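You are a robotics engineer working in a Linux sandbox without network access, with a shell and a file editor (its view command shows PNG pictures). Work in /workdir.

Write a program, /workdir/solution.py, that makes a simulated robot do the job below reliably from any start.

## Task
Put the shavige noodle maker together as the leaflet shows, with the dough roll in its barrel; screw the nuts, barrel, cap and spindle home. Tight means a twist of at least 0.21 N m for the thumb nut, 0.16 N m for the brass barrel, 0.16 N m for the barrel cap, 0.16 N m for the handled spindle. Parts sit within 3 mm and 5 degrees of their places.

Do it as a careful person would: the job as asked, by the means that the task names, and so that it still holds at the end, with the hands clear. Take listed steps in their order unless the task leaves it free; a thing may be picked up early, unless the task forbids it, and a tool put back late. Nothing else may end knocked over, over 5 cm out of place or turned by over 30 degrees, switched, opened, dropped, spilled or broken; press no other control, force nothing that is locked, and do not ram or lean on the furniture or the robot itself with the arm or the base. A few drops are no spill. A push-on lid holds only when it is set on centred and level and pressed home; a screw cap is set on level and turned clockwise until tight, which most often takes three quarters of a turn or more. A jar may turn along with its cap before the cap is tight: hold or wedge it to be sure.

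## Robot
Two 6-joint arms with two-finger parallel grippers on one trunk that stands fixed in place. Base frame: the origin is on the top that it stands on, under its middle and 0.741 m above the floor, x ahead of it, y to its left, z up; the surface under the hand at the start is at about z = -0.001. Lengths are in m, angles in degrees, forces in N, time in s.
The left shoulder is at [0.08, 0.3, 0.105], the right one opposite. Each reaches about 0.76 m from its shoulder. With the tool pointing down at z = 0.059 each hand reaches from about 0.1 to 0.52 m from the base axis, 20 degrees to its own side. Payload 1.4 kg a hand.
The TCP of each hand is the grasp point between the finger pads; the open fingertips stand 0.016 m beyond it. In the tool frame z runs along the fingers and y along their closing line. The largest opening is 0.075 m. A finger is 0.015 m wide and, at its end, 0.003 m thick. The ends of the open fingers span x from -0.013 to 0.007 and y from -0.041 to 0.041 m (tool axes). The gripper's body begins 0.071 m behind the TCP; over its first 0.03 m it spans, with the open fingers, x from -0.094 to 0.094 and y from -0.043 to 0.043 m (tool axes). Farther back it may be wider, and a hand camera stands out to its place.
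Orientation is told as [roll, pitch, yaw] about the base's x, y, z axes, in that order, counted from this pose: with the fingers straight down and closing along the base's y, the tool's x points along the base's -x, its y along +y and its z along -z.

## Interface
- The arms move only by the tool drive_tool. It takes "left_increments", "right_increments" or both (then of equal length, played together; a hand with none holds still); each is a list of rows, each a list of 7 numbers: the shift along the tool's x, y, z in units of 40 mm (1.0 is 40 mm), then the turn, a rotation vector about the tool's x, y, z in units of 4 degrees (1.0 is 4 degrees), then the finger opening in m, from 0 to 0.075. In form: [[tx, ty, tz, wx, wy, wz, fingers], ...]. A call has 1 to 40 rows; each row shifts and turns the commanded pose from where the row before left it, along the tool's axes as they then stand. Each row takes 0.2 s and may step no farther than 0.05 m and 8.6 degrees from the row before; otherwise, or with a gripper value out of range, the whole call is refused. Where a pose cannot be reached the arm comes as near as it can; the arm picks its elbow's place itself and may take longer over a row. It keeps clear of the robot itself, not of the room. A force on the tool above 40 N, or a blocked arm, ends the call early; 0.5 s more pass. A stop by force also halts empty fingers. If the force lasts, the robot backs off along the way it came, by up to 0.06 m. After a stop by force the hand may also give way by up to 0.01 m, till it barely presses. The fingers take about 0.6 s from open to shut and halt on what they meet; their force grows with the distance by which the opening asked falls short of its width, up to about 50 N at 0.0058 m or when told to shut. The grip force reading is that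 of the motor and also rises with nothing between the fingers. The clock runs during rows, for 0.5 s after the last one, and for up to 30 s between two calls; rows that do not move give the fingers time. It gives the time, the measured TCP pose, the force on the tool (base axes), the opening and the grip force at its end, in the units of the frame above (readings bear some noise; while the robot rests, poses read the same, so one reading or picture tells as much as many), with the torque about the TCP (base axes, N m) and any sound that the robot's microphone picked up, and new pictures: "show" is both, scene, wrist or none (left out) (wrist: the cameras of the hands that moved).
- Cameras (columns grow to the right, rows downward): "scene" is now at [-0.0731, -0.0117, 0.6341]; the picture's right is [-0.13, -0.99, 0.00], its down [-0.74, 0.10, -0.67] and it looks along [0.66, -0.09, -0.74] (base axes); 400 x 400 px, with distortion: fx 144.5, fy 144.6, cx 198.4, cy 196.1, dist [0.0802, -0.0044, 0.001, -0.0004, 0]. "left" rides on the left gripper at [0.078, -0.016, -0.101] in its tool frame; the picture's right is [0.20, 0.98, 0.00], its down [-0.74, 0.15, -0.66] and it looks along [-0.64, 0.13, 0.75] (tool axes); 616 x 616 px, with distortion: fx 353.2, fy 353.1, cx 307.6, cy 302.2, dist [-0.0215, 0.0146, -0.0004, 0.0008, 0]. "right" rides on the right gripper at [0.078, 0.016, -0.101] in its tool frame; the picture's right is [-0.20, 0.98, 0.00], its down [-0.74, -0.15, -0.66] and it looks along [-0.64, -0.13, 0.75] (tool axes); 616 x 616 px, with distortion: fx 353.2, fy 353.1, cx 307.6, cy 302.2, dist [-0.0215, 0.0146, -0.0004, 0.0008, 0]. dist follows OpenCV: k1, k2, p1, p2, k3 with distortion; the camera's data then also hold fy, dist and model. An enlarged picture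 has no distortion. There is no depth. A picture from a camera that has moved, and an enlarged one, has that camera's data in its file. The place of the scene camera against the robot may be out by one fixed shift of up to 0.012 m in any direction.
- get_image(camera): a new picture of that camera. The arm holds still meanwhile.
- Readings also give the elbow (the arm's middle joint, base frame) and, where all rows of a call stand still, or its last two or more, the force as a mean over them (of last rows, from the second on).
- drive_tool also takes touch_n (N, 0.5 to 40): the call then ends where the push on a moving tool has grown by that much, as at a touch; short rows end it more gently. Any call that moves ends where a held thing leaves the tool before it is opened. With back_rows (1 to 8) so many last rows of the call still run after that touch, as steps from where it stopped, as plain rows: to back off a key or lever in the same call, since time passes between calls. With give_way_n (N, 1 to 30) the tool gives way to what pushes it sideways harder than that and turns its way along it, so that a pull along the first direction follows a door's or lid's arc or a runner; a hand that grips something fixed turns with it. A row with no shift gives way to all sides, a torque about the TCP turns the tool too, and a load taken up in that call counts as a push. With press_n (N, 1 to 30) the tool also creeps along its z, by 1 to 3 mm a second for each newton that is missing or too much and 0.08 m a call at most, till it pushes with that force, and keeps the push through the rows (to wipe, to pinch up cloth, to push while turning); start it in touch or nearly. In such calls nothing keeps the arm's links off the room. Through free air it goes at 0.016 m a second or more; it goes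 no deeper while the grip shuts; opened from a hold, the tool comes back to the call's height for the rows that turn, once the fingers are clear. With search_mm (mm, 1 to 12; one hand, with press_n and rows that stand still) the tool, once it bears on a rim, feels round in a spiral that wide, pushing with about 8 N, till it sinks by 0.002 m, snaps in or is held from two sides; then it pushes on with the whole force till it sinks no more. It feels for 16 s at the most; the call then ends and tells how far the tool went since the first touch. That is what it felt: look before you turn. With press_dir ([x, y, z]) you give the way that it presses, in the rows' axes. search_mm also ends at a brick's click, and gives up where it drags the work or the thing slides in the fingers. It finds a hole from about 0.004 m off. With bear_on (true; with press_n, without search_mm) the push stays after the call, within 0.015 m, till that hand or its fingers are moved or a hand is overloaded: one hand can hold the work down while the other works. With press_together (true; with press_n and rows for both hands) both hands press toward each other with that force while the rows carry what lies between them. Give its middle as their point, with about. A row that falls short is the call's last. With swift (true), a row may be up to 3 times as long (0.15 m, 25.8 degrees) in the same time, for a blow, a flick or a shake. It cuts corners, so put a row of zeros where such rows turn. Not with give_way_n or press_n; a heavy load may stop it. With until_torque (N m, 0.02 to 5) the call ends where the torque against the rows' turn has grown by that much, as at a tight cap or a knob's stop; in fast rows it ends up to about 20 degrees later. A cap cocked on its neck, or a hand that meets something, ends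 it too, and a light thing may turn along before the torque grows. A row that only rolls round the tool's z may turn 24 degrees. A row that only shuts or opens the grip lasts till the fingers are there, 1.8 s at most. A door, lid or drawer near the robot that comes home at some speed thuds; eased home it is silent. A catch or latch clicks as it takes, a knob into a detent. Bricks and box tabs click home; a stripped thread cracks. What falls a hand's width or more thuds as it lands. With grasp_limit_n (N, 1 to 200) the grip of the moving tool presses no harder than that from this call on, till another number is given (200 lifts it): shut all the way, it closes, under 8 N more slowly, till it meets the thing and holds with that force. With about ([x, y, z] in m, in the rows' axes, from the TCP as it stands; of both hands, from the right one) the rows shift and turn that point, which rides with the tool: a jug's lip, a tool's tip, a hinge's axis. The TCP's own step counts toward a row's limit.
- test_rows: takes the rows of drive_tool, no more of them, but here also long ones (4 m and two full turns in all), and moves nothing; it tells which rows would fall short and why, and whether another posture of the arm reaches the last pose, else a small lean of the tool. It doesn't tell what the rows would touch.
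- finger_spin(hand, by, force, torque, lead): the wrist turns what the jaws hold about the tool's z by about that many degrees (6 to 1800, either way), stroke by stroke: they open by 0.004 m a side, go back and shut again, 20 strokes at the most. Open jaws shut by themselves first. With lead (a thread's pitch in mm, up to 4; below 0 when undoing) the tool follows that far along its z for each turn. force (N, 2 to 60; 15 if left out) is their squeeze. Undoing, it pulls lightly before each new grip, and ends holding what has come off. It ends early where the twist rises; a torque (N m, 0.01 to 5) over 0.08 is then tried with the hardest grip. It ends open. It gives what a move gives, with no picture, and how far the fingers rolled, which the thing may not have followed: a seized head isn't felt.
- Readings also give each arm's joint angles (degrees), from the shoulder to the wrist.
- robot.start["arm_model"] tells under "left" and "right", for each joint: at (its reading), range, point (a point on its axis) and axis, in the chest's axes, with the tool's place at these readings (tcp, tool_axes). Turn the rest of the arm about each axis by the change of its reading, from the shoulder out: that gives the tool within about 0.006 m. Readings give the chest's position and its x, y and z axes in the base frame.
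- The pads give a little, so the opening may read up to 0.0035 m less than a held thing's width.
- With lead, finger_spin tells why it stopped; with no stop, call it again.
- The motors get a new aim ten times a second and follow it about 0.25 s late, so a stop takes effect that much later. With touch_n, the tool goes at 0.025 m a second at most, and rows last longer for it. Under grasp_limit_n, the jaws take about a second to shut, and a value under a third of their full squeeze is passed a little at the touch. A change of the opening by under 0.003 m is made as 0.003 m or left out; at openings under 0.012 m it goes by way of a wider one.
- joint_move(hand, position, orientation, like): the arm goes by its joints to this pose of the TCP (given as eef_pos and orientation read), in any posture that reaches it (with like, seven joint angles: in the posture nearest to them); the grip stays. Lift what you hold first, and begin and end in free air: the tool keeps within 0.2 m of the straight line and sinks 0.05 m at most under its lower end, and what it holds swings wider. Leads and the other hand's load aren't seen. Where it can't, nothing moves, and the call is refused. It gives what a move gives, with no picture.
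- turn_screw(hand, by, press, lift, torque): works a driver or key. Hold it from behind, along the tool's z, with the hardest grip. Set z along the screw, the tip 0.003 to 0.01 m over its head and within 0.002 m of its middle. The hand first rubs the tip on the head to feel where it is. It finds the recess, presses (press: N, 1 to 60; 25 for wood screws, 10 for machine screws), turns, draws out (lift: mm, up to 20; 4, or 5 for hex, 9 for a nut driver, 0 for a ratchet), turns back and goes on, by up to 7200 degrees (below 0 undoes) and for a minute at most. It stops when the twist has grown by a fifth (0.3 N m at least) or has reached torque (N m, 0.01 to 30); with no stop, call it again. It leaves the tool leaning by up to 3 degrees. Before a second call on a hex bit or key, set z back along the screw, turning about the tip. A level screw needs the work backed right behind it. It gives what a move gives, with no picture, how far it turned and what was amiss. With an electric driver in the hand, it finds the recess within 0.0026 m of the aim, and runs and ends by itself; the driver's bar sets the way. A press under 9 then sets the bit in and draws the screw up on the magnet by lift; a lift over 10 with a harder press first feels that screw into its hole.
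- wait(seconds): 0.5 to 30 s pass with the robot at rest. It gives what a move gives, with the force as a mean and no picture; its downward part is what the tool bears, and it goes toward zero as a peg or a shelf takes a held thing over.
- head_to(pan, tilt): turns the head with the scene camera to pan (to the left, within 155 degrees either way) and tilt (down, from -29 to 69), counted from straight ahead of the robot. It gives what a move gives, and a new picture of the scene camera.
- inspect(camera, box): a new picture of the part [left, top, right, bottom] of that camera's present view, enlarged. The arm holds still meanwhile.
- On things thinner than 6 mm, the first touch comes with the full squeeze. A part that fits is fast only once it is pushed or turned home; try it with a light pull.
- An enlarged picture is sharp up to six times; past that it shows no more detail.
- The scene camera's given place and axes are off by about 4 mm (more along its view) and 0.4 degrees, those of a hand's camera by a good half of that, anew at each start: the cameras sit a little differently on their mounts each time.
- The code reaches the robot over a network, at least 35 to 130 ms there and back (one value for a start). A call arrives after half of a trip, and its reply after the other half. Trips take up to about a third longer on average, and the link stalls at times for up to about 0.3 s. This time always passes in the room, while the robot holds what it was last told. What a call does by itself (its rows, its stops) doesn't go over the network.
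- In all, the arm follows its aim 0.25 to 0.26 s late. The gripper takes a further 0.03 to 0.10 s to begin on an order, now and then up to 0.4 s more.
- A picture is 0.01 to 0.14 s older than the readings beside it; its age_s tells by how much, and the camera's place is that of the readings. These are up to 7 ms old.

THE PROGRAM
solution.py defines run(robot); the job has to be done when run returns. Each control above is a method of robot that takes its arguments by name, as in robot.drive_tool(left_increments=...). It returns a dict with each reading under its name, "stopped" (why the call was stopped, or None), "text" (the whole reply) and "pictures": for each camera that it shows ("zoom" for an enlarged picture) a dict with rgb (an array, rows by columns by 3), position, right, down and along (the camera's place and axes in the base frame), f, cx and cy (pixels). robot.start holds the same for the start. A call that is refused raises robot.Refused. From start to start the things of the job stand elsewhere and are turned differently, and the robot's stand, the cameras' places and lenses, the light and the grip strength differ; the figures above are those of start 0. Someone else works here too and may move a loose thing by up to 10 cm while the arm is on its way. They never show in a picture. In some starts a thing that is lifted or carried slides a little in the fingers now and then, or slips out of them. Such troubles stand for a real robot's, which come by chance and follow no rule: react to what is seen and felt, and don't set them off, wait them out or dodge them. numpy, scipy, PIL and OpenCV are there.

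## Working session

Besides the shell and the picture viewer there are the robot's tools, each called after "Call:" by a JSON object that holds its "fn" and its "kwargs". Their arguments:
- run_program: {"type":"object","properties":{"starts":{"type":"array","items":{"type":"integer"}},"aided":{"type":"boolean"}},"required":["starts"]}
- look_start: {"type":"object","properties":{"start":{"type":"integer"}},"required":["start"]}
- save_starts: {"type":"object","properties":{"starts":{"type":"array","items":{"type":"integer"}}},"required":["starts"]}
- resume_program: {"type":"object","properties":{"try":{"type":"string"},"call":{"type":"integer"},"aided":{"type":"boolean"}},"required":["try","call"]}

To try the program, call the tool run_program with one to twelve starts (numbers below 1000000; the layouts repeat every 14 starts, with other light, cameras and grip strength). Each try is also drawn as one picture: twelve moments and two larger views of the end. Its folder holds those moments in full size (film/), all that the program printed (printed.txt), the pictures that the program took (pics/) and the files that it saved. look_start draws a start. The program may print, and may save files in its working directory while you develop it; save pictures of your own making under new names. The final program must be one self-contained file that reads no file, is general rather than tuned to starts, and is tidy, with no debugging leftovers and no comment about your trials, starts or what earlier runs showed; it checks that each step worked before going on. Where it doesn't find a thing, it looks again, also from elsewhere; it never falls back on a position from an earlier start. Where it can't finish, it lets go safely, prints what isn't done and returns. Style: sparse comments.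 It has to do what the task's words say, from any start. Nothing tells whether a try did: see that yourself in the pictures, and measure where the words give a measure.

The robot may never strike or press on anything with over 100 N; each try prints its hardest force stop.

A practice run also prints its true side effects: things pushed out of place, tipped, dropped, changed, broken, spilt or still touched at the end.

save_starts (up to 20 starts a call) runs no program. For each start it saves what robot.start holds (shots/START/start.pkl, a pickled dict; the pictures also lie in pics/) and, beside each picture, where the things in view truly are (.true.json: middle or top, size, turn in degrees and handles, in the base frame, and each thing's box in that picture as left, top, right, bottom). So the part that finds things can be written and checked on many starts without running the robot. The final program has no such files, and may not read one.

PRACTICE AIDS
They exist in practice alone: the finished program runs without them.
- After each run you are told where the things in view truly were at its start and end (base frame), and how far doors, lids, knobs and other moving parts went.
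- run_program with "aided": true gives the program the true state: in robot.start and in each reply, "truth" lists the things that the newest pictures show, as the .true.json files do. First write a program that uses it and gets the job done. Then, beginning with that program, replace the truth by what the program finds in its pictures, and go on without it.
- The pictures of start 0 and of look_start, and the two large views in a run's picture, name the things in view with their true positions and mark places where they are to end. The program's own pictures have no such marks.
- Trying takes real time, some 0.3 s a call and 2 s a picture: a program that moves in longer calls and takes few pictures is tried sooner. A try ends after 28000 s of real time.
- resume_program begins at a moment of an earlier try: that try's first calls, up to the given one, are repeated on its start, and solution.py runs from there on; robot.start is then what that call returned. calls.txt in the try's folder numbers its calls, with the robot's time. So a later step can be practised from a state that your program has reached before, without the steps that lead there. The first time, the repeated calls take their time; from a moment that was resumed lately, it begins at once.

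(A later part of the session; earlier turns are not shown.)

Call:
{"fn": "run_program", "kwargs": {"starts": [232,233,234,235,236,237,238]}}

```text
start 232: the program ran to its end; ended at 1368 s after 895 calls; force stops 0; side effects: none; picture: runs/073_start232/film.png
truly, at the start (base frame, m): steel catch cup middle [0.238, -0.215, 0.011], turned 20.0 degrees; teak leg middle [0.138, 0.27, 0.026], turned 59.0 degrees; teak leg middle [0.423, 0.058, 0.026], turned -80.0 degrees; teak leg middle [0.16, -0.034, 0.026], turned -54.0 degrees; three-armed collar middle [0.445, 0.186, 0.006], turned -95.0 degrees; steamed dough roll middle [0.457, -0.419, 0.014], turned -31.0 degrees; teak piston middle [0.294, -0.328, 0.009], turned 130.0 degrees; thumb nut middle [0.267, 0.072, 0.004], turned 172.0 degrees; thumb nut middle [0.169, 0.087, 0.004], turned -132.0 degrees; thumb nut middle [0.15, -0.133, 0.004], turned -47.0 degrees; brass barrel middle [0.37, -0.205, 0.024], turned -2.0 degrees; barrel cap middle [0.059, -0.164, 0.017], turned -30.0 degrees; handled spindle middle [0.488, -0.266, 0.006], turned 104.0 degrees; window cup lid middle [0.402, 0.326, 0.006], turned 91.0 degrees; masoor dal cup middle [0.322, 0.324, 0.016], turned 91.0 degrees; black cover knob middle [0.482, 0.327, 0.01], turned 91.0 degrees
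truly, at the end (base frame, m): steel catch cup middle [0.336, -0.071, 0.023], turned -16.0 degrees; teak leg middle [0.302, -0.015, 0.038], turned -99.0 degrees; teak leg middle [0.303, -0.128, 0.038], turned -93.0 degrees; three-armed collar middle [0.352, -0.071, 0.078], turned -89.0 degrees; thumb nut middle [0.302, -0.014, 0.084], turned 155.0 degrees; thumb nut middle [0.303, -0.129, 0.084], turned -69.0 degrees; brass barrel middle [0.336, -0.071, 0.114], turned -169.0 degrees; barrel cap middle [0.336, -0.071, 0.16], turned 70.0 degrees; handled spindle middle [0.336, -0.071, 0.198], turned 100.0 degrees; tiffin tin middle [0.068, -0.714, 0.02], turned 91.0 degrees; tiffin tin middle [0.065, -0.564, 0.02], turned 91.0 degrees
Trying again: the spindle does not go in.
The noodle maker is put together.

start 233: the program ran to its end; ended at 1335 s after 795 calls; force stops 0; side effects: none; picture: runs/073_start233/film.png
truly, at the start (base frame, m): steel catch cup middle [0.15, -0.195, 0.011], turned 139.0 degrees; teak leg middle [0.323, 0.143, 0.026], turned 153.0 degrees; teak leg middle [0.215, 0.178, 0.026], turned 146.0 degrees; teak leg middle [0.151, 0.056, 0.026], turned -142.0 degrees; three-armed collar middle [0.428, 0.133, 0.006], turned 77.0 degrees; steamed dough roll middle [0.241, -0.259, 0.014], turned -88.0 degrees; teak piston middle [0.555, -0.387, 0.009], turned -92.0 degrees; thumb nut middle [0.158, -0.025, 0.004], turned 171.0 degrees; thumb nut middle [0.266, 0.054, 0.004], turned -164.0 degrees; thumb nut middle [0.148, 0.105, 0.004], turned 12.0 degrees; brass barrel middle [0.205, -0.437, 0.023], turned -102.0 degrees; barrel cap middle [0.329, -0.452, 0.017], turned 24.0 degrees; handled spindle middle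 [0.429, -0.425, 0.006], turned -78.0 degrees; masoor dal cup middle [0.355, 0.295, 0.016], turned 84.0 degrees; window cup lid middle [0.435, 0.286, 0.006], turned 84.0 degrees; blue saucer middle [0.422, -0.271, -0.002], turned 84.0 degrees
truly, at the end (base frame, m): steel catch cup middle [0.314, -0.098, 0.023], turned 114.0 degrees; teak leg middle [0.289, -0.038, 0.038], turned 124.0 degrees; teak leg middle [0.276, -0.151, 0.038], turned 180.0 degrees; three-armed collar middle [0.309, -0.084, 0.078], turned 23.0 degrees; thumb nut middle [0.276, -0.151, 0.084], turned 115.0 degrees; thumb nut middle [0.381, -0.106, 0.084], turned 164.0 degrees; thumb nut middle [0.289, -0.038, 0.084], turned -4.0 degrees; brass barrel middle [0.315, -0.099, 0.114], turned -137.0 degrees; barrel cap middle [0.315, -0.099, 0.16], turned 89.0 degrees; handled spindle middle [0.315, -0.099, 0.198], turned -24.0 degrees; tiffin tin middle [-0.035, -0.7, 0.02], turned 84.0 degrees; tiffin tin middle [-0.018, -0.551, 0.02], turned 84.0 degrees; shallow tiffin lid middle [0.116, -0.718, 0.005], turned 84.0 degrees; tiffin tin middle [0.133, -0.568, 0.02], turned 84.0 degrees
The noodle maker is put together.

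start 234: the program ran to its end; ended at 1271 s after 816 calls; force stops 0; side effects: none; picture: runs/073_start234/film.png
truly, at the start (base frame, m): steel catch cup middle [0.061, -0.478, 0.011], turned -86.0 degrees; teak leg middle [0.245, 0.034, 0.026], turned 138.0 degrees; teak leg middle [0.423, 0.08, 0.026], turned -164.0 degrees; teak leg middle [0.224, -0.091, 0.026], turned 34.0 degrees; three-armed collar middle [0.426, -0.034, 0.006], turned -13.0 degrees; noodle sieve middle [0.213, -0.427, 0.002], turned 36.0 degrees; steamed dough roll middle [0.449, -0.212, 0.014], turned -173.0 degrees; teak piston middle [0.162, -0.549, 0.009], turned -163.0 degrees; thumb nut middle [0.254, 0.085, 0.004], turned 111.0 degrees; thumb nut middle [0.171, 0.0, 0.004], turned -85.0 degrees; thumb nut middle [0.158, -0.346, 0.004], turned -122.0 degrees; brass barrel middle [0.324, -0.375, 0.033], turned 100.0 degrees; barrel cap middle [0.294, -0.481, 0.016], turned 82.0 degrees; handled spindle middle [0.408, -0.546, 0.034], turned -2.0 degrees; chilli powder cup middle [0.414, 0.315, 0.016], turned 88.0 degrees; cardamom cup middle [0.334, 0.318, 0.016], turned 88.0 degrees
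truly, at the end (base frame, m): steel catch cup middle [0.326, -0.237, 0.023], turned 21.0 degrees; teak leg middle [0.29, -0.292, 0.038], turned 67.0 degrees; teak leg middle [0.295, -0.178, 0.038], turned 12.0 degrees; three-armed collar middle [0.342, -0.237, 0.078], turned -93.0 degrees; thumb nut middle [0.289, -0.292, 0.084], turned -170.0 degrees; thumb nut middle [0.294, -0.178, 0.084], turned 60.0 degrees; brass barrel middle [0.325, -0.236, 0.114], turned 139.0 degrees; barrel cap middle [0.325, -0.236, 0.16], turned 141.0 degrees; handled spindle middle [0.325, -0.236, 0.198], turned 50.0 degrees; mustard seed cup middle [0.254, 0.32, 0.016], turned 88.0 degrees; tiffin tin middle [0.032, -0.718, 0.019], turned 88.0 degrees; cardamom cup middle [0.334, 0.318, 0.016], turned 88.0 degrees; round spice tin middle [0.343, 0.472, 0.029], turned -92.0 degrees; cumin cup middle [0.252, 0.24, 0.016], turned 88.0 degrees; turmeric cup middle [0.332, 0.238, 0.016], turned 88.0 degrees; chilli powder cup middle [0.414, 0.315, 0.016], turned 88.0 degrees
Trying again: the sieve is not where it was.
Trying again: the piston does not sit right.
Trying again: the spindle is not where it was.
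The noodle maker is put together.

start 235: the program ran to its end; ended at 1307 s after 847 calls; force stops 0; side effects: none; picture: runs/073_start235/film.png
truly, at the start (base frame, m): steel catch cup middle [0.176, -0.49, 0.014], turned 120.0 degrees; teak leg middle [0.286, 0.098, 0.029], turned -2.0 degrees; teak leg middle [0.134, -0.023, 0.029], turned -104.0 degrees; teak leg middle [0.449, -0.311, 0.029], turned -131.0 degrees; three-armed collar middle [0.361, -0.027, 0.009], turned 173.0 degrees; noodle sieve middle [0.232, -0.577, 0.005], turned 56.0 degrees; steamed dough roll middle [0.461, -0.172, 0.017], turned 125.0 degrees; thumb nut middle [0.155, -0.153, 0.007], turned 40.0 degrees; thumb nut middle [0.177, 0.073, 0.007], turned 39.0 degrees; thumb nut middle [0.215, -0.091, 0.007], turned -159.0 degrees; brass barrel middle [0.367, -0.407, 0.026], turned -36.0 degrees; barrel cap middle [0.38, -0.526, 0.019], turned 56.0 degrees; handled spindle middle [0.589, -0.537, 0.009], turned 148.0 degrees; chilli powder cup middle [0.411, 0.313, 0.019], turned 89.0 degrees; cardamom cup middle [0.331, 0.314, 0.019], turned 89.0 degrees; window cup lid middle [0.41, 0.233, 0.009], turned 89.0 degrees
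truly, at the end (base frame, m): steel catch cup middle [0.33, -0.241, 0.026], turned -179.0 degrees; teak leg middle [0.297, -0.183, 0.041], turned -38.0 degrees; teak leg middle [0.296, -0.297, 0.041], turned 151.0 degrees; three-armed collar middle [0.322, -0.255, 0.081], turned 149.0 degrees; thumb nut middle [0.295, -0.297, 0.087], turned -11.0 degrees; thumb nut middle [0.298, -0.183, 0.087], turned 157.0 degrees; brass barrel middle [0.33, -0.241, 0.117], turned 151.0 degrees; barrel cap middle [0.33, -0.241, 0.163], turned 112.0 degrees; handled spindle middle [0.33, -0.241, 0.201], turned 90.0 degrees; tiffin tin middle [0.044, -0.726, 0.022], turned 89.0 degrees
Trying again: stopped in row 4 (right hand): the held thing left the tool; the commanded pose is now the measured one.
Trying again: the piston does not sit right.
Trying again: the piston does not sit right.
The noodle maker is put together.

start 236: the program ran to its end; ended at 1158 s after 748 calls; force stops 0; side effects: none; picture: runs/073_start236/film.png
truly, at the start (base frame, m): steel catch cup middle [0.139, -0.522, 0.007], turned -31.0 degrees; teak leg middle [0.293, -0.008, 0.022], turned 102.0 degrees; teak leg middle [0.233, 0.074, 0.022], turned -154.0 degrees; teak leg middle [0.16, -0.233, 0.022], turned -124.0 degrees; three-armed collar middle [0.411, -0.047, 0.002], turned 98.0 degrees; noodle sieve middle [0.234, -0.376, -0.002], turned -176.0 degrees; steamed dough roll middle [0.23, -0.52, 0.01], turned -89.0 degrees; teak piston middle [0.465, -0.315, 0.005], turned -122.0 degrees; thumb nut middle [0.082, -0.132, 0.0], turned 31.0 degrees; thumb nut middle [0.215, -0.065, 0.0], turned -28.0 degrees; thumb nut middle [0.162, -0.053, 0.0], turned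 -157.0 degrees; barrel cap middle [0.376, -0.514, 0.013], turned -17.0 degrees; handled spindle middle [0.568, -0.515, 0.031], turned -150.0 degrees; chilli powder cup middle [0.383, 0.316, 0.012], turned 90.0 degrees; window cup lid middle [0.383, 0.236, 0.002], turned 90.0 degrees; window cup lid middle [0.463, 0.316, 0.002], turned 90.0 degrees
truly, at the end (base frame, m): steel catch cup middle [0.307, -0.238, 0.019], turned 46.0 degrees; teak leg middle [0.275, -0.296, 0.034], turned 42.0 degrees; teak leg middle [0.275, -0.181, 0.034], turned 176.0 degrees; three-armed collar middle [0.299, -0.223, 0.074], turned 30.0 degrees; thumb nut middle [0.274, -0.296, 0.08], turned -32.0 degrees; thumb nut middle [0.274, -0.182, 0.08], turned 149.0 degrees; brass barrel middle [0.308, -0.238, 0.11], turned -109.0 degrees; barrel cap middle [0.308, -0.238, 0.156], turned 23.0 degrees; handled spindle middle [0.308, -0.238, 0.195], turned -141.0 degrees; cardamom cup middle [0.303, 0.316, 0.012], turned 90.0 degrees; mustard seed cup middle [0.223, 0.316, 0.012], turned 90.0 degrees; round spice tin middle [0.307, 0.471, 0.025], turned -90.0 degrees; chilli powder cup middle [0.383, 0.316, 0.012], turned 90.0 degrees; turmeric cup middle [0.303, 0.236, 0.012], turned 90.0 degrees; cumin cup middle [0.223, 0.236, 0.012], turned 90.0 degrees; window cup lid middle [0.383, 0.236, 0.002], turned 90.0 degrees
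Trying again: stopped in row 4 (right hand): the held thing left the tool; the commanded pose is now the measured one.
Trying again: the piston does not sit right.
The noodle maker is put together.

start 237: the program ran to its end; ended at 1393 s after 885 calls; force stops 0; side effects: none; picture: runs/073_start237/film.png
truly, at the start (base frame, m): steel catch cup middle [0.302, -0.189, 0.013], turned -46.0 degrees; teak leg middle [0.33, 0.176, 0.028], turned 22.0 degrees; teak leg middle [0.391, -0.21, 0.028], turned 65.0 degrees; three-armed collar middle [0.434, 0.181, 0.008], turned -77.0 degrees; noodle sieve middle [0.196, -0.256, 0.004], turned -53.0 degrees; steamed dough roll middle [0.494, -0.188, 0.02], turned 97.0 degrees; teak piston middle [0.285, -0.28, 0.011], turned 88.0 degrees; thumb nut middle [0.376, 0.302, 0.006], turned -164.0 degrees; thumb nut middle [0.185, 0.092, 0.006], turned 114.0 degrees; thumb nut middle [0.167, 0.218, 0.006], turned -8.0 degrees; brass barrel middle [0.153, -0.1, 0.025], turned -21.0 degrees; barrel cap middle [0.467, -0.39, 0.018], turned -142.0 degrees; handled spindle middle [0.617, -0.304, 0.008], turned 84.0 degrees; window cup lid middle [0.394, 0.375, 0.008], turned 93.0 degrees; masoor dal cup middle [0.314, 0.371, 0.018], turned 93.0 degrees; spindle holder middle [0.51, -0.29, 0.016], turned 93.0 degrees
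truly, at the end (base frame, m): steel catch cup middle [0.341, -0.023, 0.025], turned -63.0 degrees; teak leg middle [0.305, 0.032, 0.04], turned -58.0 degrees; teak leg middle [0.406, -0.021, 0.04], turned -5.0 degrees; teak leg middle [0.311, -0.082, 0.04], turned 104.0 degrees; three-armed collar middle [0.358, -0.024, 0.08], turned -87.0 degrees; thumb nut middle [0.407, -0.021, 0.086], turned -150.0 degrees; thumb nut middle [0.31, -0.082, 0.086], turned 64.0 degrees; thumb nut middle [0.305, 0.032, 0.086], turned 176.0 degrees; brass barrel middle [0.341, -0.024, 0.115], turned -134.0 degrees; barrel cap middle [0.341, -0.024, 0.161], turned -88.0 degrees; handled spindle middle [0.341, -0.024, 0.2], turned 103.0 degrees; tiffin tin middle [0.095, -0.676, 0.021], turned 93.0 degrees; tiffin tin middle [0.087, -0.526, 0.021], turned 93.0 degrees
Trying again: the piston does not sit right.
The noodle maker is put together.

start 238: the program ran to its end; ended at 1451 s after 825 calls; force stops 0; side effects: none; picture: runs/073_start238/film.png
truly, at the start (base frame, m): steel catch cup middle [0.34, -0.192, 0.01], turned 87.0 degrees; teak leg middle [0.177, 0.008, 0.025], turned 170.0 degrees; teak leg middle [0.254, 0.278, 0.025], turned -34.0 degrees; teak leg middle [0.476, 0.079, 0.025], turned -93.0 degrees; three-armed collar middle [0.462, 0.184, 0.005], turned 80.0 degrees; noodle sieve middle [0.323, -0.452, 0.001], turned -163.0 degrees; steamed dough roll middle [0.482, -0.155, 0.015], turned 80.0 degrees; teak piston middle [0.398, -0.321, 0.007], turned 92.0 degrees; thumb nut middle [0.19, 0.081, 0.003], turned 49.0 degrees; thumb nut middle [0.323, 0.135, 0.003], turned 34.0 degrees; thumb nut middle [0.204, -0.104,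 0.003], turned -110.0 degrees; brass barrel middle [0.5, -0.427, 0.022], turned -151.0 degrees; barrel cap middle [0.149, -0.191, 0.015], turned -68.0 degrees; handled spindle middle [0.192, -0.314, 0.005], turned -76.0 degrees; masoor dal cup middle [0.345, 0.345, 0.015], turned 87.0 degrees; window cup lid middle [0.425, 0.341, 0.005], turned 87.0 degrees
truly, at the end (base frame, m): steel catch cup middle [0.328, -0.05, 0.022], turned 67.0 degrees; teak leg middle [0.292, -0.104, 0.037], turned 137.0 degrees; teak leg middle [0.299, 0.01, 0.037], turned -113.0 degrees; teak leg middle [0.394, -0.054, 0.037], turned -110.0 degrees; three-armed collar middle [0.32, -0.035, 0.077], turned 26.0 degrees; thumb nut middle [0.299, 0.01, 0.083], turned 3.0 degrees; thumb nut middle [0.292, -0.104, 0.083], turned -160.0 degrees; brass barrel middle [0.328, -0.05, 0.112], turned 157.0 degrees; barrel cap middle [0.328, -0.05, 0.158], turned 3.0 degrees; handled spindle middle [0.328, -0.05, 0.197], turned 7.0 degrees; tiffin tin middle [0.015, -0.672, 0.018], turned 87.0 degrees; tiffin tin middle [0.023, -0.522, 0.018], turned 87.0 degrees
Trying again: the nut is not where it was.
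The noodle maker is put together.
```

```bash
cd /workdir && cmp solution.py bak/solution_072.py && echo same && python3 -m py_compile solution.py && wc -l solution.py && grep -nE "open\(|np\.load|pickle|imread|imwrite|truth" solution.py; ls; ls -dt */ | head
```

```text
same
2215 solution.py
781:    def open(self, width):
1633:        arm.open(width + GAP)
1636:            arm.open(arm.width - 3 * MM)
1949:            arm.open(arc.opening)
2000:        arc.arm.open(OPEN)
2168:                arm.open(arm.gape)
__pycache__
bak
built.py
dev
exp.json
inject.json
pics
runs
shots
solution.py
start0
tools
v
__pycache__/
runs/
bak/
tools/
v/
dev/
shots/
pics/
start0/
```

```bash
cd /workdir && ls -t runs | head -20; for d in $(ls -dt runs/* | head -14); do echo "== $d"; find $d -name printed.txt | sort | while read f; do echo "-- $f"; tail -n 8 $f; done; done 2>/dev/null | head -120
```

```text
073_start238
073_start237
073_start232
073_start235
073_start233
073_start234
073_start236
072_start230
072_start231
072_start226
072_start227
072_start229
072_start225
072_start228
071_start220
071_start224
071_start219
071_start222
071_start223
071_start218
== runs/073_start238
-- runs/073_start238/printed.txt
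Trying again: the nut is not where it was.
The noodle maker is put together.
== runs/073_start237
-- runs/073_start237/printed.txt
Trying again: the piston does not sit right.
The noodle maker is put together.
== runs/073_start232
-- runs/073_start232/printed.txt
Trying again: the spindle does not go in.
The noodle maker is put together.
== runs/073_start235
-- runs/073_start235/printed.txt
Trying again: stopped in row 4 (right hand): the held thing left the tool; the commanded pose is now the measured one.
Trying again: the piston does not sit right.
Trying again: the piston does not sit right.
The noodle maker is put together.
== runs/073_start233
-- runs/073_start233/printed.txt
The noodle maker is put together.
== runs/073_start234
-- runs/073_start234/printed.txt
Trying again: the sieve is not where it was.
Trying again: the piston does not sit right.
Trying again: the spindle is not where it was.
The noodle maker is put together.
== runs/073_start236
-- runs/073_start236/printed.txt
Trying again: stopped in row 4 (right hand): the held thing left the tool; the commanded pose is now the measured one.
Trying again: the piston does not sit right.
The noodle maker is put together.
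== runs/072_start230
-- runs/072_start230/printed.txt
Trying again: the piston does not sit right.
The noodle maker is put together.
== runs/072_start231
-- runs/072_start231/printed.txt
Trying again: the nut has been moved.
Trying again: the piston does not sit right.
The noodle maker is put together.
== runs/072_start226
-- runs/072_start226/printed.txt
Trying again: the piston does not sit right.
The noodle maker is put together.
== runs/072_start227
-- runs/072_start227/printed.txt
Trying again: stopped in row 3 (left hand): the held thing left the tool; the commanded pose is now the measured one.
The noodle maker is put together.
== runs/072_start229
-- runs/072_start229/printed.txt
Trying again: no room to take the spindle that way.
The noodle maker is put together.
== runs/072_start225
-- runs/072_start225/printed.txt
The noodle maker is put together.
== runs/072_start228
-- runs/072_start228/printed.txt
Trying again: the piston does not sit right.
The noodle maker is put together.
```

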